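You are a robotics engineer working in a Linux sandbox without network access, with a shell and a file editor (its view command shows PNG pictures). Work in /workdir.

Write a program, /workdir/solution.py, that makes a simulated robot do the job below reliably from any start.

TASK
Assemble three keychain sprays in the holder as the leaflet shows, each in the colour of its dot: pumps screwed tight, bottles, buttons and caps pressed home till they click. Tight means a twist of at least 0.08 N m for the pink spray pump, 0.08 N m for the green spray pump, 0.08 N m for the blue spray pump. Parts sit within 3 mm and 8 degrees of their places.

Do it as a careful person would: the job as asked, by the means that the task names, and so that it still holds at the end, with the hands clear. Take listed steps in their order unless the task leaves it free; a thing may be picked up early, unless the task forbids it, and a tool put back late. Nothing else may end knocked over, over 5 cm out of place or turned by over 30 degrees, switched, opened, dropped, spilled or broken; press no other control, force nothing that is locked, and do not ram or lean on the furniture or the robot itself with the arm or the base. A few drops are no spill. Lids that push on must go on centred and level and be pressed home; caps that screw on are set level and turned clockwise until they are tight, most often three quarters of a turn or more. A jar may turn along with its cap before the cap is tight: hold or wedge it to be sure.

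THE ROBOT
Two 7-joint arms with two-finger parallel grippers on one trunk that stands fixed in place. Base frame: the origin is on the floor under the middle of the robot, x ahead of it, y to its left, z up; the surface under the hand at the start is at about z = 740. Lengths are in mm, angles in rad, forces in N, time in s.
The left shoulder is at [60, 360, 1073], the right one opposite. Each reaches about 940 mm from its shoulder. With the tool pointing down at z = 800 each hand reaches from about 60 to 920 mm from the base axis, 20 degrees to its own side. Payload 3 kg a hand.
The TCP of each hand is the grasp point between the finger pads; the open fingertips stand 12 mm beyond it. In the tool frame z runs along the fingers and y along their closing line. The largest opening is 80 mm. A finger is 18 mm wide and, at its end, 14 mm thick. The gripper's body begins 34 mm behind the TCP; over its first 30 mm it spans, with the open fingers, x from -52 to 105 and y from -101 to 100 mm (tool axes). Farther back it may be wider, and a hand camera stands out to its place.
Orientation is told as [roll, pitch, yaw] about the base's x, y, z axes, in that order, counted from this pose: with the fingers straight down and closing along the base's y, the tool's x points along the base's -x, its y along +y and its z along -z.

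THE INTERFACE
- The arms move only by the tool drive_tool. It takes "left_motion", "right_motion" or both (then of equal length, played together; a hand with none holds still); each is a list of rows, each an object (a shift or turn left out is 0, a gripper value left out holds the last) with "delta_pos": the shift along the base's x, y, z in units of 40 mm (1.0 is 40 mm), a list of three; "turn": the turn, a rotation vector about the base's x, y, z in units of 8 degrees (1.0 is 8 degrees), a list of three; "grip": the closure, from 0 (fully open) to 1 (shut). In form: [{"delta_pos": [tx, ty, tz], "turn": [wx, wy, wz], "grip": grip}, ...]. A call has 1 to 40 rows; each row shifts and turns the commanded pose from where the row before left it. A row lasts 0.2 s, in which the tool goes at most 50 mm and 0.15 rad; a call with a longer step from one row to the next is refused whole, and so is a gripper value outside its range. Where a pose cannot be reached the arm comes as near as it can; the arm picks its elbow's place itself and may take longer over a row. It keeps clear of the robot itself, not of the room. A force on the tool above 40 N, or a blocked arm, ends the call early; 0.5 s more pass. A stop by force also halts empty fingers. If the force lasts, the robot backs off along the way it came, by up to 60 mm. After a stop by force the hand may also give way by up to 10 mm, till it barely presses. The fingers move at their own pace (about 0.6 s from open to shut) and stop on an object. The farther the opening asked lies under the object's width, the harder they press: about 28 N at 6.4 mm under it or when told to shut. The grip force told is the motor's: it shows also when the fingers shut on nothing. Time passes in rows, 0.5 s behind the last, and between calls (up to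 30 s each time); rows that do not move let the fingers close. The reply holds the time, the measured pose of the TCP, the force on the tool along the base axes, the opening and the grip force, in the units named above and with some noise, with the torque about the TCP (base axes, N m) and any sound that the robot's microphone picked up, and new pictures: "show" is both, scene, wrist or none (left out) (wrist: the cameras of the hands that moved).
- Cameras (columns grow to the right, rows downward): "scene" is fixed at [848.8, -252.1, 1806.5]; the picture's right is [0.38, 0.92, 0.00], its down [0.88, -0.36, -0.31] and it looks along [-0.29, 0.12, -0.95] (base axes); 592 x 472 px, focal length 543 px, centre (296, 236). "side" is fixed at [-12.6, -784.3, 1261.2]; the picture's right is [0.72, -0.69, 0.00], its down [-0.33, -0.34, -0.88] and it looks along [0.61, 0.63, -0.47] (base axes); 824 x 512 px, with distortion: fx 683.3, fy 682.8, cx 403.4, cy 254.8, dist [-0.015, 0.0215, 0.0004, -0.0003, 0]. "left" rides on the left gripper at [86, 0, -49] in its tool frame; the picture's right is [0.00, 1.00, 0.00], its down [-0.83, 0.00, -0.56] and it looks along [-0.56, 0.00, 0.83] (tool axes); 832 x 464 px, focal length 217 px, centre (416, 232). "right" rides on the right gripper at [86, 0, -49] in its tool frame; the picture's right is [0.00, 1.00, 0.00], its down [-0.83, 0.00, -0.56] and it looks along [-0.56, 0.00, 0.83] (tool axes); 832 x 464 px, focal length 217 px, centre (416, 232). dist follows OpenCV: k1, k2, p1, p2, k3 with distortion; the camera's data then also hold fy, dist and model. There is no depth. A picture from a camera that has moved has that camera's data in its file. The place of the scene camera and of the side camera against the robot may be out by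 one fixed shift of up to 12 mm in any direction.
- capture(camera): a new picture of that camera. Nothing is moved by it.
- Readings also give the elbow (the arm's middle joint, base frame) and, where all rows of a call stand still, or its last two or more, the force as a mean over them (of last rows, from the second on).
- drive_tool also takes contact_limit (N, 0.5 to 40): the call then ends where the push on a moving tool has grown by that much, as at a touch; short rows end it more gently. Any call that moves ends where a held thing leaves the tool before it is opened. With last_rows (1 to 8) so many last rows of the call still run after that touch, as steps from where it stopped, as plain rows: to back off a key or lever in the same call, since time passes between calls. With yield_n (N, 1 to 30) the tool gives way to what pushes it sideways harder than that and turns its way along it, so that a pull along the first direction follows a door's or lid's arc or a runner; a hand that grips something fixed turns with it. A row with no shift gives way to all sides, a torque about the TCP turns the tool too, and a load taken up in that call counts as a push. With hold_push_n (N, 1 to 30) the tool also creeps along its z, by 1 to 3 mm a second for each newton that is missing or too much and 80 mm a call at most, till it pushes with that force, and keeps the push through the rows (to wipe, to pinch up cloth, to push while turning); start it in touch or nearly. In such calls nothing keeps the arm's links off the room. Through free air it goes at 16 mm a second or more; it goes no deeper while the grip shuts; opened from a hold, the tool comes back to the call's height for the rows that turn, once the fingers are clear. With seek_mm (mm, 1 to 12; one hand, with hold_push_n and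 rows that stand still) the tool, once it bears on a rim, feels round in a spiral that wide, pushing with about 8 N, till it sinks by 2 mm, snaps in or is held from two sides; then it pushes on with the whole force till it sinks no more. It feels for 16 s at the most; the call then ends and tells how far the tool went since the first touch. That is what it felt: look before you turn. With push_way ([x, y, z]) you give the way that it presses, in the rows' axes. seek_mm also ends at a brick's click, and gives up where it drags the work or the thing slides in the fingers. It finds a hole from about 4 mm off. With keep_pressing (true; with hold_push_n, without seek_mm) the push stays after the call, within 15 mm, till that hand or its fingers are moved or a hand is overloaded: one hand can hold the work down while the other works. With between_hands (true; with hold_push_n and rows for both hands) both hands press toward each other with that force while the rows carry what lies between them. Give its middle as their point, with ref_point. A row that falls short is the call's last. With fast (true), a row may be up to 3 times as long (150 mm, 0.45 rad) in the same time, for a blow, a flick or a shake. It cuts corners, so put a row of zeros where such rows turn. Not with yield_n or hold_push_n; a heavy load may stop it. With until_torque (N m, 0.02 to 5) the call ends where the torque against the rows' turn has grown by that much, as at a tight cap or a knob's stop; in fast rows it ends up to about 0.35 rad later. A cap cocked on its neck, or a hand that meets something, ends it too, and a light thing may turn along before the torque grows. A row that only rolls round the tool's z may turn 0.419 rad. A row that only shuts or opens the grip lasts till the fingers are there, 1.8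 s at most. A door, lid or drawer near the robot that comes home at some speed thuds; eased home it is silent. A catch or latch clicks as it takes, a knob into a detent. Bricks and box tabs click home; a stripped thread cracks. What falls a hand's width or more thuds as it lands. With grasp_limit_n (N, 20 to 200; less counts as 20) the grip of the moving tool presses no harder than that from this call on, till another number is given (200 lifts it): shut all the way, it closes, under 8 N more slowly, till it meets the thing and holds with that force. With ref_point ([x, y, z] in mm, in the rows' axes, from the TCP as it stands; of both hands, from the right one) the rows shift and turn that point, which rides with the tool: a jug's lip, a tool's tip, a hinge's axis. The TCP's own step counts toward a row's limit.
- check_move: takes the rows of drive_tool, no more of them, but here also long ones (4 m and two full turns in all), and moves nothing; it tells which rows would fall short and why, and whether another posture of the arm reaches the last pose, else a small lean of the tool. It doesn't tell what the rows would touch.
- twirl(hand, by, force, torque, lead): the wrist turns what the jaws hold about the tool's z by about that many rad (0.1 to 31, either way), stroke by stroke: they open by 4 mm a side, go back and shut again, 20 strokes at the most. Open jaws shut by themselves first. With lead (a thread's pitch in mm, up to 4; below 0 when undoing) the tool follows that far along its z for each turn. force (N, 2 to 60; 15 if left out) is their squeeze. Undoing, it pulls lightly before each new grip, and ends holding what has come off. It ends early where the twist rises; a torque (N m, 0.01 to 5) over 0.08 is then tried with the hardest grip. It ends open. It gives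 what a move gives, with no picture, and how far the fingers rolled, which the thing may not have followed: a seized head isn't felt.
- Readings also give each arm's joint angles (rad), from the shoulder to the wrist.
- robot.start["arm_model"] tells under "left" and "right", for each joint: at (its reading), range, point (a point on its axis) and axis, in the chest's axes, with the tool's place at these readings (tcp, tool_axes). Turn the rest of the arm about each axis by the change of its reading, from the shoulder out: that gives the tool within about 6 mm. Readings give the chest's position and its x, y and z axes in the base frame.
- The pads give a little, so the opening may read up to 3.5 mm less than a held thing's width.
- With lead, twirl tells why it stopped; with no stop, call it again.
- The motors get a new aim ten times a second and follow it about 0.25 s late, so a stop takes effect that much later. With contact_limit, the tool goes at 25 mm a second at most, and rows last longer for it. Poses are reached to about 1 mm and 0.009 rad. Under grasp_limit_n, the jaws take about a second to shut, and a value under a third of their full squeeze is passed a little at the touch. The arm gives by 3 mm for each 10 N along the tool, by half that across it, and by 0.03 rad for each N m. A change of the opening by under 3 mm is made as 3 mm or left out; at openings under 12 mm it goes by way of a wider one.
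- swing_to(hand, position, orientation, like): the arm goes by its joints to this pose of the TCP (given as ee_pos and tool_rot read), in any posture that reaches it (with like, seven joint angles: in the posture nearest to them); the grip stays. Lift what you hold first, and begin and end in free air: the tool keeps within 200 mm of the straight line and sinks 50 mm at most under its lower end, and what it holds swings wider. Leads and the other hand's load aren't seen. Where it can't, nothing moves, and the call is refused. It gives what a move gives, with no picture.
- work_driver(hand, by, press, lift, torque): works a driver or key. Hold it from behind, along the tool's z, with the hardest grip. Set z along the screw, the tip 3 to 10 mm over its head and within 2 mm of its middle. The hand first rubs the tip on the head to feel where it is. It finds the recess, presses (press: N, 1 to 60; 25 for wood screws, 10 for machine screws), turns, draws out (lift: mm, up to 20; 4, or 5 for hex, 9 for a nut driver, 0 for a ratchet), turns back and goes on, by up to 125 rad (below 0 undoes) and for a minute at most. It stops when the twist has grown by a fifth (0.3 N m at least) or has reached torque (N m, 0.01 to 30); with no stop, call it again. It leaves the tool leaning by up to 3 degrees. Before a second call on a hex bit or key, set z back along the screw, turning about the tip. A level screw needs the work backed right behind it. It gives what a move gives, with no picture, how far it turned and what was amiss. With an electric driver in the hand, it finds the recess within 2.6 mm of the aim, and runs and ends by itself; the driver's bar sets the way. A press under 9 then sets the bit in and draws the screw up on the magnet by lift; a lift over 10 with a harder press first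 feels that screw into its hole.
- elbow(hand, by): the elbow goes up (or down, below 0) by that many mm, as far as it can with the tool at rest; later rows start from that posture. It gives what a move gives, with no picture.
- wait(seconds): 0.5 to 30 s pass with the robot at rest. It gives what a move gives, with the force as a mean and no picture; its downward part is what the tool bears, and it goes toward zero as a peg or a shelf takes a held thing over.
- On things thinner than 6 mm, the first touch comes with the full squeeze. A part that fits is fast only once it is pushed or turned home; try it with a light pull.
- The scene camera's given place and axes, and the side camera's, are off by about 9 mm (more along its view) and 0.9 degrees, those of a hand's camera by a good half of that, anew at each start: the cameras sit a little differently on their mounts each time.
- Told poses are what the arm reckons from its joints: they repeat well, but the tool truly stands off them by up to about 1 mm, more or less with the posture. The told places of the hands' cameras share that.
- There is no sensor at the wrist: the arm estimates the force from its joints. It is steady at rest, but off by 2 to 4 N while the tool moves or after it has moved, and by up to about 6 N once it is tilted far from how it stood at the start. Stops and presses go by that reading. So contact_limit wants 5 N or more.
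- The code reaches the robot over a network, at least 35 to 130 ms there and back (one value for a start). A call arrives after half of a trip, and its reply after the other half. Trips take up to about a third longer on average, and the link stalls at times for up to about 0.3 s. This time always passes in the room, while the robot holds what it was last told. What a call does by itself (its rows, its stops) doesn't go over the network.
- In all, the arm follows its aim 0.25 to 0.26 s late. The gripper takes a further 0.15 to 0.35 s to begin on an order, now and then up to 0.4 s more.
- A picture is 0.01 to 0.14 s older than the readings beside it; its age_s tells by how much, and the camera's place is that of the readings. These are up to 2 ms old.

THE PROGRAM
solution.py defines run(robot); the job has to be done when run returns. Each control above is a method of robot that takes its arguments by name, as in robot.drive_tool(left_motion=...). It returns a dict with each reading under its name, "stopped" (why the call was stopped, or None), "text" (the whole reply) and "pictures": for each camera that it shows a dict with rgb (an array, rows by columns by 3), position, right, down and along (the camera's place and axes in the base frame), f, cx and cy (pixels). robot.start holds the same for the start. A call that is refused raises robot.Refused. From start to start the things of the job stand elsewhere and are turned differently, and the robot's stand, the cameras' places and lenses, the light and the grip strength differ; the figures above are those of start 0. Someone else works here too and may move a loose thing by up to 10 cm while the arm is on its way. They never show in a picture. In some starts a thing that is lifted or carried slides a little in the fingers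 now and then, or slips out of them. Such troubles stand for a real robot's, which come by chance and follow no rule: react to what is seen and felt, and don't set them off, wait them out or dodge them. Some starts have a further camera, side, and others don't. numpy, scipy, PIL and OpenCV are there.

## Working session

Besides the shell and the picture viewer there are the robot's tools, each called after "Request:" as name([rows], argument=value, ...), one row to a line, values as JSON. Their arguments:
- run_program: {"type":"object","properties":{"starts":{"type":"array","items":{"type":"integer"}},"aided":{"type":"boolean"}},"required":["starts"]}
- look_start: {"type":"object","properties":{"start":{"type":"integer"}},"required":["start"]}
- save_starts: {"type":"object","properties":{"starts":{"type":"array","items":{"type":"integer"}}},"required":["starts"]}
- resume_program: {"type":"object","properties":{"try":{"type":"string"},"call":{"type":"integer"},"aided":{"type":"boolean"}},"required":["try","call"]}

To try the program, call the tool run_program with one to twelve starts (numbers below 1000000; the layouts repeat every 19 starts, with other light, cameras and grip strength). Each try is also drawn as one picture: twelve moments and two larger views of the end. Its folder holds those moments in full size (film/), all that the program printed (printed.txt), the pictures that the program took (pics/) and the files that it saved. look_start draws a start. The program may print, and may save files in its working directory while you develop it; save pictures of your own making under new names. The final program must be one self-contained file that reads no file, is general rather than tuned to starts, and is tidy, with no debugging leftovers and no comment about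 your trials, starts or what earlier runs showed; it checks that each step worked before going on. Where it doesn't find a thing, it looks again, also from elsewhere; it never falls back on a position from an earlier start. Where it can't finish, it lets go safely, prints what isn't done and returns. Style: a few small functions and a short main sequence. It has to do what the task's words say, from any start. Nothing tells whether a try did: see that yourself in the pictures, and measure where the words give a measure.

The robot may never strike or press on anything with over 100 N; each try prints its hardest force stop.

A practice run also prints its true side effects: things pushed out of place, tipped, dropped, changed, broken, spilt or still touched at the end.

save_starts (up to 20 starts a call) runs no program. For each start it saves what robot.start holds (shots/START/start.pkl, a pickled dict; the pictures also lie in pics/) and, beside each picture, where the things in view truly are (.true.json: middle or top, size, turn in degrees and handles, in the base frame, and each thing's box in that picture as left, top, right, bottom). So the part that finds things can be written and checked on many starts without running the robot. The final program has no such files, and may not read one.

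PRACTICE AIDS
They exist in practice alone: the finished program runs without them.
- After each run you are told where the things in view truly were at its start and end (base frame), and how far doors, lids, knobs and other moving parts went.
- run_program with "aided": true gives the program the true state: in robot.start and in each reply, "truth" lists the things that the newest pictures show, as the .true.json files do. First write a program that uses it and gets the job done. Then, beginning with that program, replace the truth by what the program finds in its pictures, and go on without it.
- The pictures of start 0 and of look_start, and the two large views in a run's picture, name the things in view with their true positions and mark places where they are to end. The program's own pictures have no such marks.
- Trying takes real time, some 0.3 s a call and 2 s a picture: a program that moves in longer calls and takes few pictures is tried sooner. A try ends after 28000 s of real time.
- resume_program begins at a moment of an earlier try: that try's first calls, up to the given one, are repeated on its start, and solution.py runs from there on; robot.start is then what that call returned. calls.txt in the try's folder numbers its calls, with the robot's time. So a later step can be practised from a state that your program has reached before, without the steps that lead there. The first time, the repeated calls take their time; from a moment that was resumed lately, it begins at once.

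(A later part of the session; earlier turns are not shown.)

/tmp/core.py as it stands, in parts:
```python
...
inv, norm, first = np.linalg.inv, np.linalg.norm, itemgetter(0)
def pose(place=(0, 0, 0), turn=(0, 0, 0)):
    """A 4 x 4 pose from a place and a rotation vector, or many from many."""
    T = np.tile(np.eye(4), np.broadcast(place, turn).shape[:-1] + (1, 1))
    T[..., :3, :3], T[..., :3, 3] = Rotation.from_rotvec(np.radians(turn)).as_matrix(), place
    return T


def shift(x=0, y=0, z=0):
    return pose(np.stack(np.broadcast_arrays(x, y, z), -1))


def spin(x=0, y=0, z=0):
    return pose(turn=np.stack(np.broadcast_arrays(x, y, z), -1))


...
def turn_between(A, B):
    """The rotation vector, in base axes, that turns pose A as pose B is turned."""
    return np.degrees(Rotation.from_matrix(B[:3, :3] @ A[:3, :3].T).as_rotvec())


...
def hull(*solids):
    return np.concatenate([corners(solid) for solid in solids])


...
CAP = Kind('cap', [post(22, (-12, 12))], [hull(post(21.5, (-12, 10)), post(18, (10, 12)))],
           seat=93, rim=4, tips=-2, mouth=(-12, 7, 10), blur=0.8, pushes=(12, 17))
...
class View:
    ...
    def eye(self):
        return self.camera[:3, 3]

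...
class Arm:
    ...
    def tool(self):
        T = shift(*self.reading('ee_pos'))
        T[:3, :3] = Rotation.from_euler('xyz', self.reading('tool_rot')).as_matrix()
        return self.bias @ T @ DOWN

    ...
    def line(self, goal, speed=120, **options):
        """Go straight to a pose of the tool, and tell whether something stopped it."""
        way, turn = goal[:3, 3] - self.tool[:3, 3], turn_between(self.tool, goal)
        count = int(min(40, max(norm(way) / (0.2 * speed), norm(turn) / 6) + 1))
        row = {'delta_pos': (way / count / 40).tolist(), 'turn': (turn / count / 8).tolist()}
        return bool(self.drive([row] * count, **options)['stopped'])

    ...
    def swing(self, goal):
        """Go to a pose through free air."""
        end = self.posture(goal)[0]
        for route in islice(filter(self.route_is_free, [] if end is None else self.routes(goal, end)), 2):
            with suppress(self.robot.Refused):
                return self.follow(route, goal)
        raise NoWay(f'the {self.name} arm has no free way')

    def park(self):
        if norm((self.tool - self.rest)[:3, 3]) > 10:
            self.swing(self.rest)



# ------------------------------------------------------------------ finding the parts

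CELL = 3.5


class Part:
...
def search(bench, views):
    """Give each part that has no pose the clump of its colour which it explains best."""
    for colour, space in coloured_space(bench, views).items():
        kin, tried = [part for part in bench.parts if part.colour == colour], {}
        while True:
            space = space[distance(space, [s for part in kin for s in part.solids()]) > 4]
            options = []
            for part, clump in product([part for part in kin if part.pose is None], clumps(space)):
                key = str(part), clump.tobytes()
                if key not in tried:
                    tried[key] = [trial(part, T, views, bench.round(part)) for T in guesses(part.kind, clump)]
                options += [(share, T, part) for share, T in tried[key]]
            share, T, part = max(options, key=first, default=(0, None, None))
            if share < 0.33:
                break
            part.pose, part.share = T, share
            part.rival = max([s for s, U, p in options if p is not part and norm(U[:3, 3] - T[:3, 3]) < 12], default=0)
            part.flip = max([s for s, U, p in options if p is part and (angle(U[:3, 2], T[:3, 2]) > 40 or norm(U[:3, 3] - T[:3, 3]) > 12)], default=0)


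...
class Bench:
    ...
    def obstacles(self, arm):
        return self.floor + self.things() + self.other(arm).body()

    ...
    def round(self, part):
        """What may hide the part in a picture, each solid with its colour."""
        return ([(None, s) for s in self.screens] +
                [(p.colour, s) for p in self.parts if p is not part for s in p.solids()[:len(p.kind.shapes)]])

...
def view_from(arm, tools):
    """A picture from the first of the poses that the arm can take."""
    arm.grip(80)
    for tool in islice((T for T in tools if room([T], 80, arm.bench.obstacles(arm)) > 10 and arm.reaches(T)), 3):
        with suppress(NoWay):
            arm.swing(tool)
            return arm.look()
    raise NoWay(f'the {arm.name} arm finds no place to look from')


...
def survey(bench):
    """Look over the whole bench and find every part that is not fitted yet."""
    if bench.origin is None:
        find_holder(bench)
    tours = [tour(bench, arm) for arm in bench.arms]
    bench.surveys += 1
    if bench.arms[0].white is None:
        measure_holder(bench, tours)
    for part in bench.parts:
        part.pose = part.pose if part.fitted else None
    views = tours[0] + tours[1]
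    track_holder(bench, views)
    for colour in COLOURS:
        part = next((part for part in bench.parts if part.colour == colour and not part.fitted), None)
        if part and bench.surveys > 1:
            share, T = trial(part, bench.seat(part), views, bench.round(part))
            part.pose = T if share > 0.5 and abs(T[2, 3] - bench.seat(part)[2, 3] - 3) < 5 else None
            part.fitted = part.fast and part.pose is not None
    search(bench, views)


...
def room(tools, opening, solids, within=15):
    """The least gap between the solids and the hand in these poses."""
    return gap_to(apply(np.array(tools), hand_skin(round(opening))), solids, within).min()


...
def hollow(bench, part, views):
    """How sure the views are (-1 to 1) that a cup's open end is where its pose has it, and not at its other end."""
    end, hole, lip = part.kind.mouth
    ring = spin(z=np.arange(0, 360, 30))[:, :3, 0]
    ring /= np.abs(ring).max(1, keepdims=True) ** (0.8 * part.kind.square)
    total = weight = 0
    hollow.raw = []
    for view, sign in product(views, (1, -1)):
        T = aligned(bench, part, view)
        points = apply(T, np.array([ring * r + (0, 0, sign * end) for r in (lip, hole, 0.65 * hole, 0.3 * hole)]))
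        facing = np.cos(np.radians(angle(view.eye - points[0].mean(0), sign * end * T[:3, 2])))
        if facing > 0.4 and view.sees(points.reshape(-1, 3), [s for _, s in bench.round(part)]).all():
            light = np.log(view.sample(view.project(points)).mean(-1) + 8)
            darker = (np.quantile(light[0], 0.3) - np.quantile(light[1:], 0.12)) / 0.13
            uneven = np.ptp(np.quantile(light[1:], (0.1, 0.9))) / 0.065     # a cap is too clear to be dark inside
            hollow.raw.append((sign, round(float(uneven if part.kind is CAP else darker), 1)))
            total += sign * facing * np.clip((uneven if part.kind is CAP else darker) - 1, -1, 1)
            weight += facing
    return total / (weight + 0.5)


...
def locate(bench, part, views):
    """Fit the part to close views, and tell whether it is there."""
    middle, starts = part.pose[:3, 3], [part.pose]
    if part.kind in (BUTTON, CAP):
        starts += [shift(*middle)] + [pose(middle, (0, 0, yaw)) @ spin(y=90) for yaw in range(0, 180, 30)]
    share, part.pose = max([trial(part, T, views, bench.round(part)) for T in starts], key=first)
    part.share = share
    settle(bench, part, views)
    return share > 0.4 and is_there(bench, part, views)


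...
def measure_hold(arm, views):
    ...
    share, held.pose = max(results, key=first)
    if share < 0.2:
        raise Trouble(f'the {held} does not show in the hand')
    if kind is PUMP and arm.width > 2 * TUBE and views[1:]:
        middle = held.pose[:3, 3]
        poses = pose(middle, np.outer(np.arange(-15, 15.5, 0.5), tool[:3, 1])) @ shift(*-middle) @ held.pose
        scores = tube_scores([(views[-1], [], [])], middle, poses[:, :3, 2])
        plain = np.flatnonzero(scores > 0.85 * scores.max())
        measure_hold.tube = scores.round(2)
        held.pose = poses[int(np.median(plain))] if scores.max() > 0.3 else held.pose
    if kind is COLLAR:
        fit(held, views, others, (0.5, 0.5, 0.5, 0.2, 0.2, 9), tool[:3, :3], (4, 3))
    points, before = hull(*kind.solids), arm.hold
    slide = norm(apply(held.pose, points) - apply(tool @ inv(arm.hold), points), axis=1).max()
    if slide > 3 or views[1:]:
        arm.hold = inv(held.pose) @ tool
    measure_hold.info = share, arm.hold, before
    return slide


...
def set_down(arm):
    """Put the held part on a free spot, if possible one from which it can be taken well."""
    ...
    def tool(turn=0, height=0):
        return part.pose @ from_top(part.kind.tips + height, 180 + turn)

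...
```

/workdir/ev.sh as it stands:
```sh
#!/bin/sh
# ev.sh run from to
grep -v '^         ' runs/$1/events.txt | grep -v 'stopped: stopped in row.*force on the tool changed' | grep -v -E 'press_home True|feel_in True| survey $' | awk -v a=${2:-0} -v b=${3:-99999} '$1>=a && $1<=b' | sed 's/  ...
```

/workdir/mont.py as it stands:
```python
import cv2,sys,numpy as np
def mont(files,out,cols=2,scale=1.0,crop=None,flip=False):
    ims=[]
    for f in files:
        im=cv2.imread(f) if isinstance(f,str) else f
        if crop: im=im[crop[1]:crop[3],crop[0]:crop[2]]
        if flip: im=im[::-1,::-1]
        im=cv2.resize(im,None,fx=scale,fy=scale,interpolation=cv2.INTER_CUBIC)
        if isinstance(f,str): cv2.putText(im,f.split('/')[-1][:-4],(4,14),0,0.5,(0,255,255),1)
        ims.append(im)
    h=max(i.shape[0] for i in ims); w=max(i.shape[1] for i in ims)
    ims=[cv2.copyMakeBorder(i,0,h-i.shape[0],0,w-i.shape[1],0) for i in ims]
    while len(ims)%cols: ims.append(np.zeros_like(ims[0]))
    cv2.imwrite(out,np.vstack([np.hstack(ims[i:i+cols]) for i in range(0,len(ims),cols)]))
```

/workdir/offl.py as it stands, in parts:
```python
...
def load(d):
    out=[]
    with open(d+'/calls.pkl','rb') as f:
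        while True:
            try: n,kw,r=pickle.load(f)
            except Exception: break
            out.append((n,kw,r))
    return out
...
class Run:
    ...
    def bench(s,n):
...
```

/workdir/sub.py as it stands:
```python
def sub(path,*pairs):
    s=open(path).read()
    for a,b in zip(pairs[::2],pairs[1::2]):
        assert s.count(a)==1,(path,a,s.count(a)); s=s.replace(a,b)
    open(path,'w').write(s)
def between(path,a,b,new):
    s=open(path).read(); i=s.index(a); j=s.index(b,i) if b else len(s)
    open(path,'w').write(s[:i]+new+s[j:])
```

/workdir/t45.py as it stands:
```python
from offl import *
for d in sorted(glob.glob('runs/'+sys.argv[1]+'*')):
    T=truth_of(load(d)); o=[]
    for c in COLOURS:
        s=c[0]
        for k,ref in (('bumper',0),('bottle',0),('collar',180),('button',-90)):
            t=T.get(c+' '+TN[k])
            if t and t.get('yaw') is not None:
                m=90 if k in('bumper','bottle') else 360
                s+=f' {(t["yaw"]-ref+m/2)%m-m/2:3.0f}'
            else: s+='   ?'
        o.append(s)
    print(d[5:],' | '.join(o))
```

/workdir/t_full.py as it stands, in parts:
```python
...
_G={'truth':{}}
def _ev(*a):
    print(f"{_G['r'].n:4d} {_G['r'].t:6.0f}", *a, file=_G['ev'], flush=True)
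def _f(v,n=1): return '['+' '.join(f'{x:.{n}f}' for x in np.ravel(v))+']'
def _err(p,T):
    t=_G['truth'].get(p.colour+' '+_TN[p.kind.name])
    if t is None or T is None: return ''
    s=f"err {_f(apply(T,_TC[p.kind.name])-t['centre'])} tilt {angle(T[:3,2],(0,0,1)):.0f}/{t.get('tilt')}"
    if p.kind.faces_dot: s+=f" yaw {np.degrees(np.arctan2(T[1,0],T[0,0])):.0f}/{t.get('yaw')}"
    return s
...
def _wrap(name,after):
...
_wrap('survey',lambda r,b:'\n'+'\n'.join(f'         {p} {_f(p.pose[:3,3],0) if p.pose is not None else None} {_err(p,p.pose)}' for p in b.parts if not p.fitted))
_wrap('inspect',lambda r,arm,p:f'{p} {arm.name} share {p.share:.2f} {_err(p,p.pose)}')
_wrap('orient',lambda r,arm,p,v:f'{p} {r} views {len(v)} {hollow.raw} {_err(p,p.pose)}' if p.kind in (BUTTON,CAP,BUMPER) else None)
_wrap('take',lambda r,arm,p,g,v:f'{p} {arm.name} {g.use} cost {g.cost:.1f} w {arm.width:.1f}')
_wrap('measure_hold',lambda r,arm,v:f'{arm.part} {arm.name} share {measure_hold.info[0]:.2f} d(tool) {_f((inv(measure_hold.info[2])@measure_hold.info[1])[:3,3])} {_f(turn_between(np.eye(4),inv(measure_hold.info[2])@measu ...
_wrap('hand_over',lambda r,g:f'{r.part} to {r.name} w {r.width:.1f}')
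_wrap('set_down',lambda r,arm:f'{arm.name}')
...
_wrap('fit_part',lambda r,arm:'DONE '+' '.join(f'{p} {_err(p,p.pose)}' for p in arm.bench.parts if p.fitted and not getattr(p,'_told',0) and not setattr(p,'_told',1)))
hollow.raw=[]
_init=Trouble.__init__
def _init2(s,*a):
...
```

```bash
cd /workdir && export OMP_NUM_THREADS=1 OPENBLAS_NUM_THREADS=1 && ./ev.sh 015_start62 205 320; python cl.py 015_start62 218 240; python cl.py 015_start62 282 300; python - <<'E'
from offl import *
C=load('runs/015_start62')
for i,(n,kw,r) in enumerate(C):
    if 'refused' in r: print(i,r['refused'][:200])
E
```

```text
 205 340 measure_hold green bottle left share 0.67 d(tool) [2.4 0.5 0.2] [-0.0 -14.4 -0.0] err [-1.9 -0.1 0.4] tilt 73/73 
 212 350 measure_hold green bottle left share 0.76 d(tool) [0.1 -0.3 -0.3] [0.0 -0.7 -0.0] err [-1.8 -0.5 -0.3] tilt 66/65 
 220 364 hand_over green bottle to right w 32.5 
 229 373 TROUBLE the left arm has no free way
 231 373 TROUBLE the left arm has no free way
 235 381 lower green bottle over 0.4 F [-2.5 1.1 0.8] 
 237 383 set_down right 
 274 442 inspect green bottle right share 0.63 err [0.4 -1.1 0.4] tilt 0/0 
 282 454 take green bottle right fit cost 0.2 w 32.5 
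 287 458 TROUBLE the left arm has no free way
 292 464 TROUBLE the left arm has no free way
 295 465 TROUBLE the left arm has no free way
 295 465 TROUBLE the left arm finds no place to look from
 296 467 measure_hold green bottle right share 0.63 d(tool) [0.0 0.0 0.0] [0.0 0.0 0.0] err [-0.0 0.5 -0.5] tilt 0/0 
 299 472 lower green bottle over 1.2 F [-1.4 0.2 -0.4] 
 300 472 heard: snap
 300 474 press True F [-3.7 -1.9 16.3] z 810.6 
 303 477 fit_part DONE green bottle err [-0.5 -0.6 -0.1] tilt 0/0 
 311 489 inspect blue bottle left share 0.70 err [-1.1 0.0 -0.1] tilt 90/90 
 319 499 take blue bottle left pass cost 2.7 w 32.8 
218 drive r 2r [-0 -41 18.5] -> [459 -90.7 899.5] [66 0 0] F[1 1 -3] w32.5
219 swing l to [458 208 982] [-32 -31 -46] -> [457.9 208.8 982.4] [-32 -31 -45] F[-1 2 -0] w44.5
220 swing l to [400 426 1040] [0 -0 0] -> [399.8 426.2 1039.8] [-0 0 0] F[0 0 -1] w44.5
221 swing r to [460 -67 857] [34 -6 46] -> [459.8 -67.6 857.3] [34 -6 46] F[-0 0 -2] w32.5
222 swing r to [525 6 867] [0 -0 92] -> [524.4 5.1 866.3] [-0 0 91] F[-1 2 -0] w33.5
223 capture right
224 drive l 1r grip 80 grasp_l=200 -> [399.8 426.3 1039.6] [-0 0 -0] F[0 0 -0] w79.5
225 swing l to [473 174 978] [-18 -20 -14] -> [473.6 173.4 977.7] [-18 -20 -14] F[-0 1 0] w79.5
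226 swing l to [368 73 871] [-0 -25 -24] -> [368.8 73.2 871.7] [0 -25 -24] F[1 -0 1] w79.5
227 capture left
228 swing l to [374.   9. 980.] [-17. -25. -23.] REF
229 swing l to [374.   9. 980.] [-17. -25. -23.] REF
230 swing l to [374.   9. 980.] [-17. -25. -23.] REF
231 swing l to [374.   9. 980.] [-17. -25. -23.] REF
232 swing r to [532 -338 855] [0 -0 92] -> [532.1 -339.2 854.5] [0 0 92] F[-0 1 1] w33.5
233 drive r 2r [-0.5 0.8 -35 ] -> [530.7 -338.2 820 ] [-0 -0 92] F[-1 2 -0] w33.5
234 drive r 2r [0.9 -0.2 -8.5] contact=6 -> [531.5 -338.2 811.4] [0 0 92] F[-0 2 1] w33.5
235 drive r 7r [0.1 -0.2 -13.4] contact=6 -> [531.3 -338.6 799.9] [-0 -0 92] F[-2 1 1] w33.5 STOP
236 drive r 1r grip 46 grasp_l=200 -> [531.2 -338.6 799.9] [-0 -0 92] F[-2 1 1] w45.5
237 drive r 2r [-0.1 -0.2 45 ] -> [531.2 -338.3 845.1] [-0 -0 92] F[-0 3 -0] w45.5
238 swing r to [400 -513 1040] [0 -0 0] -> [400.3 -513.4 1040.6] [0 0 -0] F[2 1 1] w45.5
239 swing l to [466 114 925] [-16 -16 -13] -> [466.4 114.1 925.1] [-16 -16 -13] F[-1 0 0] w79.5
240 swing l to [481 316 967] [0 0 0] -> [480.6 316.8 966.5] [0 0 0] F[1 2 -1] w79.5
282 drive r 4r [0.1 -0.5 49.4] -> [532.1 -338 863.4] [0 0 1] F[-2 3 -1] w32.5
283 swing r to [524 6 866] [0 -0 91] -> [524.2 6.3 866 ] [0 0 92] F[-0 -1 -1] w33.2
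284 capture right
285 swing l to [ 368.   73. 1047.] [  0. -25. -23.] REF
286 swing l to [400 427 1047] [0 0 0] -> [400.3 426.9 1047.6] [0 0 0] F[-1 2 -2] w79.5
287 swing l to [ 368.   73. 1047.] [  0. -25. -23.] REF
288 swing l to [444 234 1049] [9 -10 1] -> [444.3 233 1049.3] [9 -10 1] F[-1 -1 0] w79.5
289 swing l to [ 354.    1. 1047.] [ -0. -25.   2.] REF
290 swing l to [401 427 1048] [0 -0 0] -> [400.8 427.2 1048.3] [0 -0 0] F[0 1 2] w79.5
291 swing l to [445 234 1049] [9 -10 1] -> [444.3 233.3 1048.7] [9 -10 2] F[0 1 0] w79.5
292 swing l to [ 354.    1. 1047.] [ -0. -25.   2.] REF
293 swing l to [453. 166. 983.] [ 13. -26. -10.] REF
294 swing l to [445 233 1049] [9 -10 2] -> [444.3 233.8 1048.8] [9 -10 1] F[-0 1 0] w79.5
295 swing l to [452. 166. 983.] [ 13. -26. -10.] REF
296 swing l to [400 426 1040] [0 -0 0] -> [399.4 425.9 1040.1] [0 -0 -0] F[-1 2 0] w79.5
297 swing r to [525 6 843] [0 -0 92] -> [524.8 5.2 843.2] [0 0 92] F[-1 2 -0] w33.5
298 drive r 4r [-0.1 0.7 -19.8] contact=6 -> [525.1 6.3 823.5] [0 0 92] F[-2 0 1] w33.8
299 drive r 9r [-0.4 -0.4 -17.1] contact=6 -> [525.3 7 812.6] [0 0 92] F[-1 0 -0] w33.5 STOP
300 drive r 6r [0 0 0] hold_pu=18 -> [525.1 6.9 811 ] [0 0 92] F[-4 -2 16] w33.5heard: snap
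228 it found no way there; nothing moved
229 it found no way there; nothing moved
230 it found no way there; nothing moved
231 it found no way there; nothing moved
285 it found no way there; nothing moved
287 it found no way there; nothing moved
289 it found no way there; nothing moved
292 it found no way there; nothing moved
293 it found no way there; nothing moved
295 it found no way there; nothing moved
```

```bash
cd /workdir && export OMP_NUM_THREADS=1 OPENBLAS_NUM_THREADS=1 && python - <<'E'
from sub import *
between('src/d_parts.py',"            part.pose, part.share = T, share",None,"            part.pose = T\n")
sub('src/g_look.py',
"    hollow.raw = []\n","",
"            hollow.raw.append((sign, round(float(uneven if part.kind is CAP else darker), 1)))\n","",
"    part.share = share\n","",
"        measure_hold.tube = scores.round(2)\n","",
"    points, before = hull(*kind.solids), arm.hold\n","    points = hull(*kind.solids)\n",
"    measure_hold.info = share, arm.hold, before\n","")
sub('src/d_arm.py',
'''    def park(self):
        if norm((self.tool - self.rest)[:3, 3]) > 10:
            self.swing(self.rest)


''','''    def park(self):
        """Go to the place of rest; from too near the other arm, first go straight aside."""
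        if norm((self.tool - self.rest)[:3, 3]) > 10:
            try:
                self.swing(self.rest)
            except NoWay:
                way = shift(y=self.side * np.arange(20, 101, 20), z=np.arange(10, 51, 10)) @ self.tool
                if room(way, self.width, self.bench.obstacles(self)) > 10:
                    self.line(way[-1], 60)
                self.swing(self.rest)
''')
sub('t_full.py',
"{arm.name} share {p.share:.2f} ","{arm.name} ",
" {hollow.raw} "," ",
"hollow.raw=[]\n","")
between('t_full.py',"_wrap('measure_hold'","_wrap('hand_over'","""_mh=measure_hold
def measure_hold(arm,v):
    _G['h0']=arm.hold; return _mh(arm,v)
_wrap('measure_hold',lambda r,arm,v:f'{arm.part} {arm.name} slide {r:.1f} d(tool) {_f((inv(_G["h0"])@arm.hold)[:3,3])} {_f(turn_between(np.eye(4),inv(_G["h0"])@arm.hold))} {_err(arm.part,arm.tool@inv(arm.hold))}')
""")
E
cat > t_inj.py <<'E'
_seen=set()
_fp=fit_part
def fit_part(arm):
    if str(arm.part)=='pink collar' and 'drop' not in _seen:
        _seen.add('drop'); _ev('INJECT set down'); return set_down(arm)
    _fp(arm)
_mh2=measure_hold
def measure_hold(arm,v):
    r=_mh2(arm,v); a={'green collar':22,'blue collar':-8}.get(str(arm.part))
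    if a: arm.hold=spin(z=a)@arm.hold; _ev('INJECT',a)
    return r
_or=orient
def orient(arm,p,v):
    r=_or(arm,p,v); a={'pink button':150,'green button':-12}.get(str(p))
    if a and p.pose[2,2]>.7: p.pose=p.pose@spin(z=a); _ev('INJECT',a)
    return r
E
grep -n "bench.holder is None\|def back_off" -A8 src/h_work.py | head -30; python t9.py 20 33 2>&1 | cut -c1-200; ./mk.sh t_full.py t_inj.py; python -c "import ast;ast.parse(open('solution.py').read())"; python -m pyflakes /tmp/core.py 2>&1 | head
```

```text
307:def back_off(arm):
308-    """Free the hand: draw it back along its fingers, put down what it holds, and park it."""
309-    if arm.part is None and arm.width < 12:
310-        arm.grip(14)
311-    if room([arm.tool], arm.width, arm.bench.obstacles(arm), 30) < 30:
312-        arm.line(arm.tool @ shift(z=-APPROACH - 15), 60)
313-    if arm.part:
314-        set_down(arm)
315-    arm.park()
--- L1 cpu 29 sim 1111 picks 21 bbot:lm pbut:rm bbut:rm
   forearms [251. 269. 270. 275. 285. 288. 288. 288. 288. 288.] side [269, 269, 269, 270, 269, 270]
--- L14 cpu 32 sim 1124 picks 21 bpum:rm bbut:rm gcap:rm
   forearms [258. 280. 283. 290. 297. 300. 300. 300. 300. 300.] side [268, 268, 268, 270, 270, 270]
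python3.13: No module named pyflakes
```

Request:
run_program(starts=[76,77,83,86,90,91,92,94], aided=true)

```text
start 76: the program ran to its end; ended at 1903 s after 1206 calls; force stops 0; side effects: none; picture: runs/017_start76/film.png
truly, at the start (base frame, mm): pink bottle bumper middle [554.0, 93.0, 759.0], turned -150.0 degrees; pink key ring collar middle [543.0, 301.0, 762.0], turned -180.0 degrees; green bottle bumper middle [605.0, 328.0, 759.0], turned -78.0 degrees; green key ring collar middle [543.0, 161.0, 762.0], turned -180.0 degrees; blue bottle bumper middle [608.0, 238.0, 759.0], turned -13.0 degrees; blue key ring collar middle [543.0, 231.0, 762.0], turned -180.0 degrees; pink mini bottle middle [465.0, 3.0, 764.0], turned -180.0 degrees; pink spray pump middle [557.0, -564.0, 751.0], turned -139.0 degrees; pink spray button middle [559.0, -159.0, 754.0], turned -73.0 degrees; pink dust cap middle [636.0, -436.0, 760.0], turned 125.0 degrees; green mini bottle middle [735.0, 175.0, 765.0], turned -11.0 degrees; green spray pump middle [758.0, -6.0, 760.0], turned -66.0 degrees; green spray button middle [716.0, -452.0, 746.0], turned 178.0 degrees; green dust cap middle [484.0, -381.0, 760.0], turned 144.0 degrees; blue mini bottle middle [682.0, 221.0, 765.0], turned 57.0 degrees; blue spray pump middle [778.0, -345.0, 760.0], turned -47.0 degrees
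truly, at the end (base frame, mm): pink bottle bumper middle [641.0, 36.0, 769.0], turned -90.0 degrees; pink key ring collar middle [629.0, 37.0, 830.0], turned 178.0 degrees; green bottle bumper middle [642.0, -44.0, 769.0], turned -90.0 degrees; green key ring collar middle [630.0, -45.0, 830.0], turned -177.0 degrees; blue bottle bumper middle [642.0, -124.0, 769.0], turned 1.0 degrees; blue key ring collar middle [629.0, -125.0, 830.0], turned 180.0 degrees; pink mini bottle middle [641.0, 36.0, 802.0], turned -90.0 degrees; pink spray pump middle [641.0, 36.0, 814.0], turned -148.0 degrees; pink spray button middle [641.0, 36.0, 861.0], turned -91.0 degrees; pink dust cap middle [641.0, 36.0, 860.0], turned 125.0 degrees; green mini bottle middle [642.0, -44.0, 802.0], turned -180.0 degrees; green spray pump middle [642.0, -44.0, 815.0], turned -103.0 degrees; green spray button middle [642.0, -44.0, 861.0], turned -90.0 degrees; green dust cap middle [642.0, -44.0, 860.0], turned 153.0 degrees; blue mini bottle middle [642.0, -124.0, 802.0], turned -179.0 degrees; blue spray pump middle [642.0, -124.0, 814.0], turned -88.0 degrees
Trouble: the blue button is not where it was
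Trouble: the green cap slipped out of the hand
Trouble: the blue button slipped out of the hand
calls 1206 t 1903.2

start 77: the program ran to its end; ended at 1632 s after 1000 calls; force stops 0; side effects: none; picture: runs/017_start77/film.png
truly, at the start (base frame, mm): pink bottle bumper middle [699.0, 248.0, 759.0], turned 5.0 degrees; pink key ring collar middle [493.0, 301.0, 762.0], turned -180.0 degrees; green bottle bumper middle [611.0, 170.0, 759.0], turned 74.0 degrees; green key ring collar middle [493.0, 161.0, 762.0], turned -180.0 degrees; blue bottle bumper middle [497.0, -107.0, 759.0], turned -64.0 degrees; blue key ring collar middle [493.0, 231.0, 762.0], turned -180.0 degrees; pink mini bottle middle [595.0, 342.0, 765.0], turned 82.0 degrees; pink spray pump middle [433.0, -252.0, 760.0], turned 147.0 degrees; pink spray button middle [652.0, -146.0, 754.0], turned -46.0 degrees; pink dust cap middle [606.0, -257.0, 760.0], turned 151.0 degrees; green mini bottle middle [453.0, 385.0, 757.0], turned 86.0 degrees; green spray pump middle [684.0, -2.0, 760.0], turned 19.0 degrees; green spray button middle [447.0, -430.0, 754.0], turned -158.0 degrees; green dust cap middle [514.0, 15.0, 760.0], turned 93.0 degrees; blue mini bottle middle [529.0, 352.0, 765.0], turned 102.0 degrees; blue spray pump middle [528.0, -263.0, 760.0], turned 26.0 degrees
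truly, at the end (base frame, mm): pink bottle bumper middle [593.0, 36.0, 769.0], turned -1.0 degrees; pink key ring collar middle [581.0, 36.0, 830.0], turned 179.0 degrees; green bottle bumper middle [592.0, -45.0, 769.0], turned 89.0 degrees; green key ring collar middle [579.0, -45.0, 829.0], turned 179.0 degrees; blue bottle bumper middle [592.0, -124.0, 769.0], turned -90.0 degrees; blue key ring collar middle [579.0, -124.0, 830.0], turned -179.0 degrees; pink mini bottle middle [593.0, 36.0, 802.0], turned 89.0 degrees; pink spray pump middle [593.0, 36.0, 814.0], turned -94.0 degrees; pink spray button middle [593.0, 36.0, 861.0], turned -91.0 degrees; pink dust cap middle [593.0, 36.0, 860.0], turned 151.0 degrees; green mini bottle middle [592.0, -45.0, 802.0], turned -91.0 degrees; green spray pump middle [592.0, -45.0, 814.0], turned -87.0 degrees; green spray button middle [592.0, -45.0, 861.0], turned -90.0 degrees; green dust cap middle [592.0, -45.0, 860.0], turned -176.0 degrees; blue mini bottle middle [592.0, -124.0, 802.0], turned 179.0 degrees; blue spray pump middle [592.0, -124.0, 814.0], turned -89.0 degrees
Trouble: the blue button slipped out of the hand
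calls 1000 t 1631.8

start 83: the program ran to its end; ended at 1416 s after 888 calls; force stops 0; side effects: none; picture: runs/017_start83/film.png
truly, at the start (base frame, mm): pink bottle bumper middle [505.0, 35.0, 759.0], turned -149.0 degrees; pink key ring collar middle [493.0, 301.0, 762.0], turned -180.0 degrees; green bottle bumper middle [674.0, 6.0, 759.0], turned 86.0 degrees; green key ring collar middle [493.0, 161.0, 762.0], turned -180.0 degrees; blue bottle bumper middle [439.0, 48.0, 759.0], turned -93.0 degrees; blue key ring collar middle [493.0, 231.0, 762.0], turned -180.0 degrees; pink mini bottle middle [513.0, 99.0, 765.0], turned 19.0 degrees; pink spray pump middle [636.0, -228.0, 760.0], turned 128.0 degrees; pink spray button middle [452.0, -2.0, 754.0], turned 48.0 degrees; pink dust cap middle [697.0, -191.0, 760.0], turned -12.0 degrees; green mini bottle middle [686.0, 96.0, 765.0], turned -13.0 degrees; green spray pump middle [500.0, -22.0, 760.0], turned 129.0 degrees; green spray button middle [476.0, -195.0, 754.0], turned -119.0 degrees; green dust cap middle [515.0, -381.0, 760.0], turned -80.0 degrees; blue mini bottle middle [561.0, 199.0, 765.0], turned -93.0 degrees; blue spray pump middle [677.0, -143.0, 760.0], turned 54.0 degrees
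truly, at the end (base frame, mm): pink bottle bumper middle [591.0, 36.0, 769.0], turned 179.0 degrees; pink key ring collar middle [578.0, 37.0, 830.0], turned 179.0 degrees; green bottle bumper middle [591.0, -44.0, 769.0], turned 89.0 degrees; green key ring collar middle [579.0, -43.0, 830.0], turned -178.0 degrees; blue bottle bumper middle [590.0, -124.0, 769.0], turned -90.0 degrees; blue key ring collar middle [579.0, -125.0, 830.0], turned -179.0 degrees; pink mini bottle middle [591.0, 36.0, 802.0], turned 89.0 degrees; pink spray pump middle [591.0, 36.0, 814.0], turned -88.0 degrees; pink spray button middle [591.0, 36.0, 861.0], turned -89.0 degrees; pink dust cap middle [591.0, 36.0, 860.0], turned -15.0 degrees; green mini bottle middle [591.0, -44.0, 802.0], turned 179.0 degrees; green spray pump middle [591.0, -44.0, 814.0], turned -89.0 degrees; green spray button middle [591.0, -44.0, 861.0], turned -90.0 degrees; green dust cap middle [591.0, -44.0, 860.0], turned -80.0 degrees; blue mini bottle middle [590.0, -124.0, 802.0], turned -180.0 degrees; blue spray pump middle [590.0, -124.0, 814.0], turned -88.0 degrees
Trouble: the pink bottle slipped out of the hand
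calls 888 t 1415.8

start 86: the program ran to its end; ended at 1491 s after 921 calls; force stops 0; side effects: none; picture: runs/017_start86/film.png
truly, at the start (base frame, mm): pink bottle bumper middle [568.0, 30.0, 759.0], turned 30.0 degrees; pink key ring collar middle [593.0, 351.0, 762.0], turned -180.0 degrees; green bottle bumper middle [713.0, 387.0, 759.0], turned 52.0 degrees; green key ring collar middle [593.0, 211.0, 762.0], turned -180.0 degrees; blue bottle bumper middle [706.0, 272.0, 759.0], turned 56.0 degrees; blue key ring collar middle [593.0, 281.0, 762.0], turned -180.0 degrees; pink mini bottle middle [782.0, 404.0, 765.0], turned 94.0 degrees; pink spray pump middle [517.0, -232.0, 751.0], turned 161.0 degrees; pink spray button middle [622.0, -107.0, 754.0], turned -89.0 degrees; pink dust cap middle [740.0, -168.0, 760.0], turned -108.0 degrees; green mini bottle middle [800.0, 3.0, 765.0], turned -93.0 degrees; green spray pump middle [598.0, -51.0, 760.0], turned 61.0 degrees; green spray button middle [605.0, -378.0, 754.0], turned 134.0 degrees; green dust cap middle [688.0, -356.0, 760.0], turned -159.0 degrees; blue mini bottle middle [548.0, 162.0, 765.0], turned 171.0 degrees; blue spray pump middle [772.0, -102.0, 760.0], turned -66.0 degrees
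truly, at the end (base frame, mm): pink bottle bumper middle [691.0, 87.0, 769.0], turned 90.0 degrees; pink key ring collar middle [679.0, 88.0, 830.0], turned -180.0 degrees; green bottle bumper middle [691.0, 7.0, 769.0], turned 0.0 degrees; green key ring collar middle [679.0, 7.0, 830.0], turned 180.0 degrees; blue bottle bumper middle [691.0, -73.0, 769.0], turned 90.0 degrees; blue key ring collar middle [680.0, -73.0, 830.0], turned -180.0 degrees; pink mini bottle middle [691.0, 87.0, 802.0], turned 90.0 degrees; pink spray pump middle [691.0, 87.0, 814.0], turned -33.0 degrees; pink spray button middle [691.0, 87.0, 861.0], turned -92.0 degrees; pink dust cap middle [691.0, 87.0, 860.0], turned -141.0 degrees; green mini bottle middle [691.0, 7.0, 802.0], turned 180.0 degrees; green spray pump middle [691.0, 7.0, 814.0], turned -107.0 degrees; green spray button middle [691.0, 7.0, 861.0], turned -90.0 degrees; green dust cap middle [691.0, 7.0, 860.0], turned -159.0 degrees; blue mini bottle middle [691.0, -73.0, 802.0], turned 180.0 degrees; blue spray pump middle [691.0, -73.0, 814.0], turned -89.0 degrees
calls 921 t 1491.0

start 90: the program ran to its end; ended at 1266 s after 800 calls; force stops 0; side effects: none; picture: runs/017_start90/film.png
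truly, at the start (base frame, mm): pink bottle bumper middle [465.0, 40.0, 757.0], turned -162.0 degrees; pink key ring collar middle [543.0, 351.0, 762.0], turned 180.0 degrees; green bottle bumper middle [561.0, 75.0, 759.0], turned -9.0 degrees; green key ring collar middle [543.0, 211.0, 762.0], turned -180.0 degrees; blue bottle bumper middle [740.0, 113.0, 759.0], turned 24.0 degrees; blue key ring collar middle [543.0, 281.0, 762.0], turned -180.0 degrees; pink mini bottle middle [481.0, 393.0, 765.0], turned 165.0 degrees; pink spray pump middle [532.0, -104.0, 760.0], turned 114.0 degrees; pink spray button middle [493.0, -150.0, 754.0], turned 108.0 degrees; pink dust cap middle [776.0, -314.0, 752.0], turned 137.0 degrees; green mini bottle middle [655.0, 414.0, 764.0], turned 90.0 degrees; green spray pump middle [570.0, -197.0, 760.0], turned 14.0 degrees; green spray button middle [615.0, -304.0, 754.0], turned 61.0 degrees; green dust cap middle [690.0, -376.0, 760.0], turned -159.0 degrees; blue mini bottle middle [565.0, 420.0, 762.0], turned 91.0 degrees; blue spray pump middle [478.0, -266.0, 752.0], turned -37.0 degrees
truly, at the end (base frame, mm): pink bottle bumper middle [641.0, 86.0, 769.0], turned -91.0 degrees; pink key ring collar middle [630.0, 86.0, 830.0], turned 178.0 degrees; green bottle bumper middle [641.0, 6.0, 769.0], turned -1.0 degrees; green key ring collar middle [630.0, 6.0, 830.0], turned -180.0 degrees; blue bottle bumper middle [641.0, -74.0, 769.0], turned 0.0 degrees; blue key ring collar middle [629.0, -74.0, 830.0], turned 177.0 degrees; pink mini bottle middle [641.0, 86.0, 802.0], turned 89.0 degrees; pink spray pump middle [641.0, 86.0, 814.0], turned -90.0 degrees; pink spray button middle [641.0, 86.0, 861.0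], turned -90.0 degrees; pink dust cap middle [641.0, 86.0, 860.0], turned 136.0 degrees; green mini bottle middle [641.0, 6.0, 802.0], turned 179.0 degrees; green spray pump middle [641.0, 6.0, 814.0], turned -90.0 degrees; green spray button middle [641.0, 6.0, 861.0], turned -90.0 degrees; green dust cap middle [641.0, 6.0, 860.0], turned 141.0 degrees; blue mini bottle middle [641.0, -74.0, 802.0], turned -180.0 degrees; blue spray pump middle [641.0, -74.0, 814.0], turned -91.0 degrees
calls 800 t 1265.8

start 91: the program ran to its end; ended at 1692 s after 1037 calls; force stops 0; side effects: none; picture: runs/017_start91/film.png
truly, at the start (base frame, mm): pink bottle bumper middle [526.0, 37.0, 759.0], turned 111.0 degrees; pink key ring collar middle [593.0, 351.0, 762.0], turned 180.0 degrees; green bottle bumper middle [558.0, 140.0, 759.0], turned -105.0 degrees; green key ring collar middle [593.0, 211.0, 762.0], turned -180.0 degrees; blue bottle bumper middle [559.0, -29.0, 759.0], turned -36.0 degrees; blue key ring collar middle [593.0, 281.0, 762.0], turned -180.0 degrees; pink mini bottle middle [604.0, 71.0, 765.0], turned 110.0 degrees; pink spray pump middle [825.0, -96.0, 751.0], turned -7.0 degrees; pink spray button middle [587.0, 27.0, 754.0], turned -136.0 degrees; pink dust cap middle [757.0, -134.0, 760.0], turned 166.0 degrees; green mini bottle middle [681.0, 296.0, 765.0], turned 25.0 degrees; green spray pump middle [743.0, -399.0, 760.0], turned -158.0 degrees; green spray button middle [543.0, -350.0, 754.0], turned -42.0 degrees; green dust cap middle [503.0, -101.0, 751.0], turned -90.0 degrees; blue mini bottle middle [849.0, 264.0, 757.0], turned 17.0 degrees; blue spray pump middle [620.0, -313.0, 760.0], turned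 123.0 degrees
truly, at the end (base frame, mm): pink bottle bumper middle [691.0, 87.0, 769.0], turned 90.0 degrees; pink key ring collar middle [679.0, 86.0, 830.0], turned 179.0 degrees; green bottle bumper middle [691.0, 6.0, 769.0], turned -90.0 degrees; green key ring collar middle [680.0, 5.0, 830.0], turned -177.0 degrees; blue bottle bumper middle [692.0, -73.0, 769.0], turned -90.0 degrees; blue key ring collar middle [679.0, -74.0, 829.0], turned -180.0 degrees; pink mini bottle middle [691.0, 87.0, 802.0], turned 90.0 degrees; pink spray pump middle [691.0, 87.0, 814.0], turned -34.0 degrees; pink spray button middle [691.0, 87.0, 861.0], turned -89.0 degrees; pink dust cap middle [691.0, 87.0, 860.0], turned 167.0 degrees; green mini bottle middle [691.0, 6.0, 802.0], turned -180.0 degrees; green spray pump middle [691.0, 6.0, 814.0], turned -90.0 degrees; green spray button middle [691.0, 6.0, 861.0], turned -88.0 degrees; green dust cap middle [691.0, 6.0, 860.0], turned -105.0 degrees; blue mini bottle middle [692.0, -73.0, 802.0], turned 90.0 degrees; blue spray pump middle [692.0, -73.0, 814.0], turned -91.0 degrees
Trouble: the left arm has no free way
Trouble: the green cap slipped out of the hand
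calls 1037 t 1692.2

start 92: the program ran to its end; ended at 1667 s after 1050 calls; force stops 0; side effects: none; picture: runs/017_start92/film.png
truly, at the start (base frame, mm): pink bottle bumper middle [428.0, 488.0, 759.0], turned 172.0 degrees; pink key ring collar middle [493.0, 451.0, 762.0], turned -180.0 degrees; green bottle bumper middle [421.0, 270.0, 758.0], turned -129.0 degrees; green key ring collar middle [493.0, 311.0, 762.0], turned -180.0 degrees; blue bottle bumper middle [692.0, 190.0, 759.0], turned -4.0 degrees; blue key ring collar middle [493.0, 381.0, 762.0], turned -180.0 degrees; pink mini bottle middle [669.0, 30.0, 765.0], turned 166.0 degrees; pink spray pump middle [577.0, -120.0, 760.0], turned 52.0 degrees; pink spray button middle [457.0, -183.0, 754.0], turned 120.0 degrees; pink dust cap middle [457.0, 146.0, 760.0], turned -87.0 degrees; green mini bottle middle [480.0, 503.0, 765.0], turned 85.0 degrees; green spray pump middle [618.0, -266.0, 760.0], turned 146.0 degrees; green spray button middle [722.0, -82.0, 747.0], turned -88.0 degrees; green dust cap middle [665.0, -291.0, 760.0], turned -146.0 degrees; blue mini bottle middle [458.0, 200.0, 765.0], turned 142.0 degrees; blue spray pump middle [456.0, -49.0, 760.0], turned 127.0 degrees
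truly, at the end (base frame, mm): pink bottle bumper middle [591.0, 186.0, 769.0], turned 179.0 degrees; pink key ring collar middle [579.0, 186.0, 830.0], turned -179.0 degrees; green bottle bumper middle [591.0, 106.0, 769.0], turned -92.0 degrees; green key ring collar middle [579.0, 106.0, 830.0], turned 178.0 degrees; blue bottle bumper middle [591.0, 26.0, 769.0], turned 1.0 degrees; blue key ring collar middle [579.0, 25.0, 830.0], turned -179.0 degrees; pink mini bottle middle [591.0, 186.0, 802.0], turned 89.0 degrees; pink spray pump middle [591.0, 186.0, 814.0], turned -87.0 degrees; pink spray button middle [591.0, 186.0, 861.0], turned -90.0 degrees; pink dust cap middle [591.0, 186.0, 860.0], turned -88.0 degrees; green mini bottle middle [591.0, 106.0, 802.0], turned 178.0 degrees; green spray pump middle [591.0, 106.0, 814.0], turned -96.0 degrees; green spray button middle [591.0, 106.0, 861.0], turned -90.0 degrees; green dust cap middle [591.0, 106.0, 860.0], turned -83.0 degrees; blue mini bottle middle [591.0, 26.0, 802.0], turned -179.0 degrees; blue spray pump middle [591.0, 26.0, 814.0], turned -115.0 degrees
Trouble: there is no way to take the green button
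Trouble: there is no way to take the green button
Trouble: the blue button has been moved
calls 1050 t 1667.2

start 94: the program ran to its end; ended at 1589 s after 957 calls; force stops 0; side effects: none; picture: runs/017_start94/film.png
truly, at the start (base frame, mm): pink bottle bumper middle [556.0, -15.0, 759.0], turned -38.0 degrees; pink key ring collar middle [543.0, 301.0, 762.0], turned -180.0 degrees; green bottle bumper middle [544.0, 59.0, 759.0], turned -21.0 degrees; green key ring collar middle [543.0, 161.0, 762.0], turned -180.0 degrees; blue bottle bumper middle [512.0, -112.0, 759.0], turned 175.0 degrees; blue key ring collar middle [543.0, 231.0, 762.0], turned -180.0 degrees; pink mini bottle middle [485.0, 69.0, 765.0], turned -4.0 degrees; pink spray pump middle [747.0, -509.0, 752.0], turned 132.0 degrees; pink spray button middle [677.0, -363.0, 754.0], turned 148.0 degrees; pink dust cap middle [566.0, -200.0, 760.0], turned 82.0 degrees; green mini bottle middle [731.0, 40.0, 765.0], turned 115.0 degrees; green spray pump middle [744.0, -208.0, 760.0], turned -93.0 degrees; green spray button middle [668.0, -414.0, 754.0], turned 149.0 degrees; green dust cap middle [736.0, -153.0, 760.0], turned 95.0 degrees; blue mini bottle middle [477.0, 203.0, 765.0], turned 164.0 degrees; blue spray pump middle [544.0, -285.0, 760.0], turned 173.0 degrees
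truly, at the end (base frame, mm): pink bottle bumper middle [641.0, 36.0, 769.0], turned -91.0 degrees; pink key ring collar middle [628.0, 37.0, 830.0], turned 178.0 degrees; green bottle bumper middle [642.0, -43.0, 769.0], turned 0.0 degrees; green key ring collar middle [630.0, -43.0, 830.0], turned -180.0 degrees; blue bottle bumper middle [641.0, -124.0, 769.0], turned -178.0 degrees; blue key ring collar middle [629.0, -124.0, 830.0], turned -177.0 degrees; pink mini bottle middle [641.0, 36.0, 802.0], turned 89.0 degrees; pink spray pump middle [641.0, 36.0, 814.0], turned 89.0 degrees; pink spray button middle [641.0, 36.0, 861.0], turned -89.0 degrees; pink dust cap middle [641.0, 36.0, 860.0], turned 83.0 degrees; green mini bottle middle [642.0, -43.0, 802.0], turned 180.0 degrees; green spray pump middle [642.0, -43.0, 814.0], turned -119.0 degrees; green spray button middle [642.0, -43.0, 861.0], turned -89.0 degrees; green dust cap middle [642.0, -43.0, 860.0], turned 94.0 degrees; blue mini bottle middle [641.0, -124.0, 802.0], turned -178.0 degrees; blue spray pump middle [641.0, -124.0, 814.0], turned -91.0 degrees
Trouble: the green button slipped out of the hand
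Trouble: the blue button slipped out of the hand
calls 957 t 1589.4
```

```bash
cd /workdir && export OMP_NUM_THREADS=1 OPENBLAS_NUM_THREADS=1 && python t45.py 017; cat > t46.py <<'E'
import glob,re,sys
for d in sorted(glob.glob('runs/'+sys.argv[1]+'*')):
    o=[]; last=None
    for l in open(d+'/events.txt'):
        m=re.search(r'bearing (\w)\w+ (\w)\w+ (-?[\d.]+)(?:.*yaw (-?\d+)/(-?[\d.]+))?',l)
        if m:
            tr='' if m[5] is None else '/%.0f'%((float(m[5])+(90 if m[2]=='b' else 0)-int(m[4])+180)%360-180)
            k=m[1]+m[2]; o.append((' | '+k if k!=last else '')+f' {float(m[3]):.0f}{tr}'); last=k
    print(d[-3:],''.join(o))
E
python t46.py 017; grep -h -c . runs/017*/events.txt | tr '\n' ' '; for s in 76 77 83 91 92 94; do echo == $s; grep -B2 TROUBLE runs/017_start$s/events.txt | grep -v '^         ' | sed 's/  */ /g' | cut -c1-130; done
```

```text
017_start76 p   0   0  -2  -1 | g   0   0   3   0 | b   1   1   0   ?
017_start77 p  -1  -1  -1  -1 | g  -1  -1  -1   0 | b   0  -1   1   ?
017_start83 p  -1  -1  -1   1 | g  -1  -1   2   0 | b   0   0   1   ?
017_start86 p   0   0   0  -2 | g   0   0   0   0 | b   0   0   0   ?
017_start90 p  -1  -1  -2   0 | g  -1  -1   0   0 | b   0   0  -3   ?
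017_start91 p   0   0  -1   1 | g   0   0   3   2 | b   0   0   0   ?
017_start92 p  -1  -1   1   0 | g  -2  -2  -2   0 | b   1   1   1   ?
017_start94 p  -1  -1  -2   1 | g   0   0   0   1 | b   2   2   3   ?
t76  | pc 0/-1 | gc 20/22 -1/1 | bc -7/-8 -1/-1 | pb 90/28 90/-62 29/-152 -1/179 | gb 90/-107 -18/163 0/-180 | bb 1
t77  | pc 1/0 | gc 20/21 1/1 | bc -9/-9 0/0 | pb 90/32 90/-58 31/-149 -2/-180 | gb 16/-164 -2/-179 | bb 90 90 -16 0
t83  | pc -2/0 | gc 19/22 1/3 | bc -7/-9 -3/-2 | pb 90/29 90/-61 29/-151 -0/-180 | gb 14/-167 -2/179 | bb -0
t86  | pc -2/0 | gc 20/22 4/3 -2/-2 | bc -8/-8 -2/0 | pb 90/29 -59/-61 90/-3 90/-93 1/178 | gb 13/-169 -1/179 | bb -0
t90  | pc -1/-2 | gc 20/21 2/2 | bc -6/-9 -1/-3 | pb 90/32 90/-58 33/-148 -1/-180 | gb 10/-170 -0/-180 | bb 4
t91  | pc -1/0 | gc 20/22 2/3 | bc -8/-8 0/1 | pb 90/31 90/-59 31/-149 0/-179 | gb 13/-166 2/-178 | bb 90 -14 1
t92  | pc 0/0 | gc 18/21 4/4 -3/0 | bc -8/-8 0/0 | pb 90/28 90/-62 28/-152 -0/-180 | gb 12/-168 -1/-180 | bb -1
t94  | pc 0/-1 | gc 21/22 2/1 | bc -8/-8 1/1 | pb 90/27 90/-62 27/-153 -1/-180 | gb 9/-170 0/-179 | bb -1
310 267 253 249 227 270 297 253 == 76
 802 1320 bearing green button 0.1 err [-0.4 -0.1 0.1] tilt 0/0 yaw -180/-90.0 
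 803 1321 fit_part DONE green button err [-0.4 -0.1 0.1] tilt 0/0 yaw -180/-90.0 
 813 1338 TROUBLE the blue button is not where it was
--
 904 1474 take green cap right move cost 0.3 w 21.8 
 905 1474 stopped: stopped (right hand): the held thing left the tool; the commanded pose
 905 1476 TROUBLE the green cap slipped out of the hand
--
1034 1665 heard: thud
1034 1665 stopped: stopped (right hand): the held thing left the tool; the commanded pose
1034 1666 TROUBLE the blue button slipped out of the hand
== 77
 811 1355 take blue button right pass cost 2.8 w 11.4 
 812 1355 stopped: stopped (right hand): the held thing left the tool; the commanded pose
 812 1357 TROUBLE the blue button slipped out of the hand
== 83
 187 274 inspect pink bottle left err [0.0 0.4 -1.4] tilt 90/90 
 195 282 stopped: stopped in row 4 (left hand): the held thing left the tool; the comman
 195 283 TROUBLE the pink bottle slipped out of the hand
== 91
 635 1090 orient pink button True views 2 err [0.9 -0.1 -0.0] tilt 0/0 yaw 133/-136.0 
 635 1090 INJECT 150
 636 1093 TROUBLE the left arm has no free way
--
 879 1446 take green cap right pass cost 2.2 w 21.1 
 881 1448 stopped: stopped (right hand): the held thing left the tool; the commanded pose
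 881 1450 TROUBLE the green cap slipped out of the hand
== 92
 75 127 set_down left 
 84 146 inspect green button right err [0.0 0.7 -0.6] tilt 90/92 yaw 2/-88.0 
 84 146 TROUBLE there is no way to take the green button
--
 123 213 inspect green button right err [0.1 0.6 -0.6] tilt 90/92 yaw 176/-88.0 
 123 213 TROUBLE there is no way to take the green button
--
 324 511 measure_hold green bottle left slide 1.5 d(tool) [-0.0 1.2 0.5] [-0.0 0.2 -0.0] err [-0.9 0.2 0.5] tilt 45/45 
 332 523 hand_over green bottle to right w 33.0 
 341 532 TROUBLE the left arm has no free way
 341 532 TROUBLE the left arm has no free way
--
 738 1224 fit_part DONE pink button err [-0.7 0.5 -0.1] tilt 0/0 yaw -180/-90.0 
 745 1234 inspect blue button right 
 755 1251 TROUBLE the blue button has been moved
== 94
 715 1241 heard: thud
 715 1241 stopped: stopped (right hand): the held thing left the tool; the commanded pose
 715 1243 TROUBLE the green button slipped out of the hand
--
 811 1376 take blue button right fit cost 2.7 w 12.2 
 812 1376 stopped: stopped (right hand): the held thing left the tool; the commanded pose
 812 1379 TROUBLE the blue button slipped out of the hand
```

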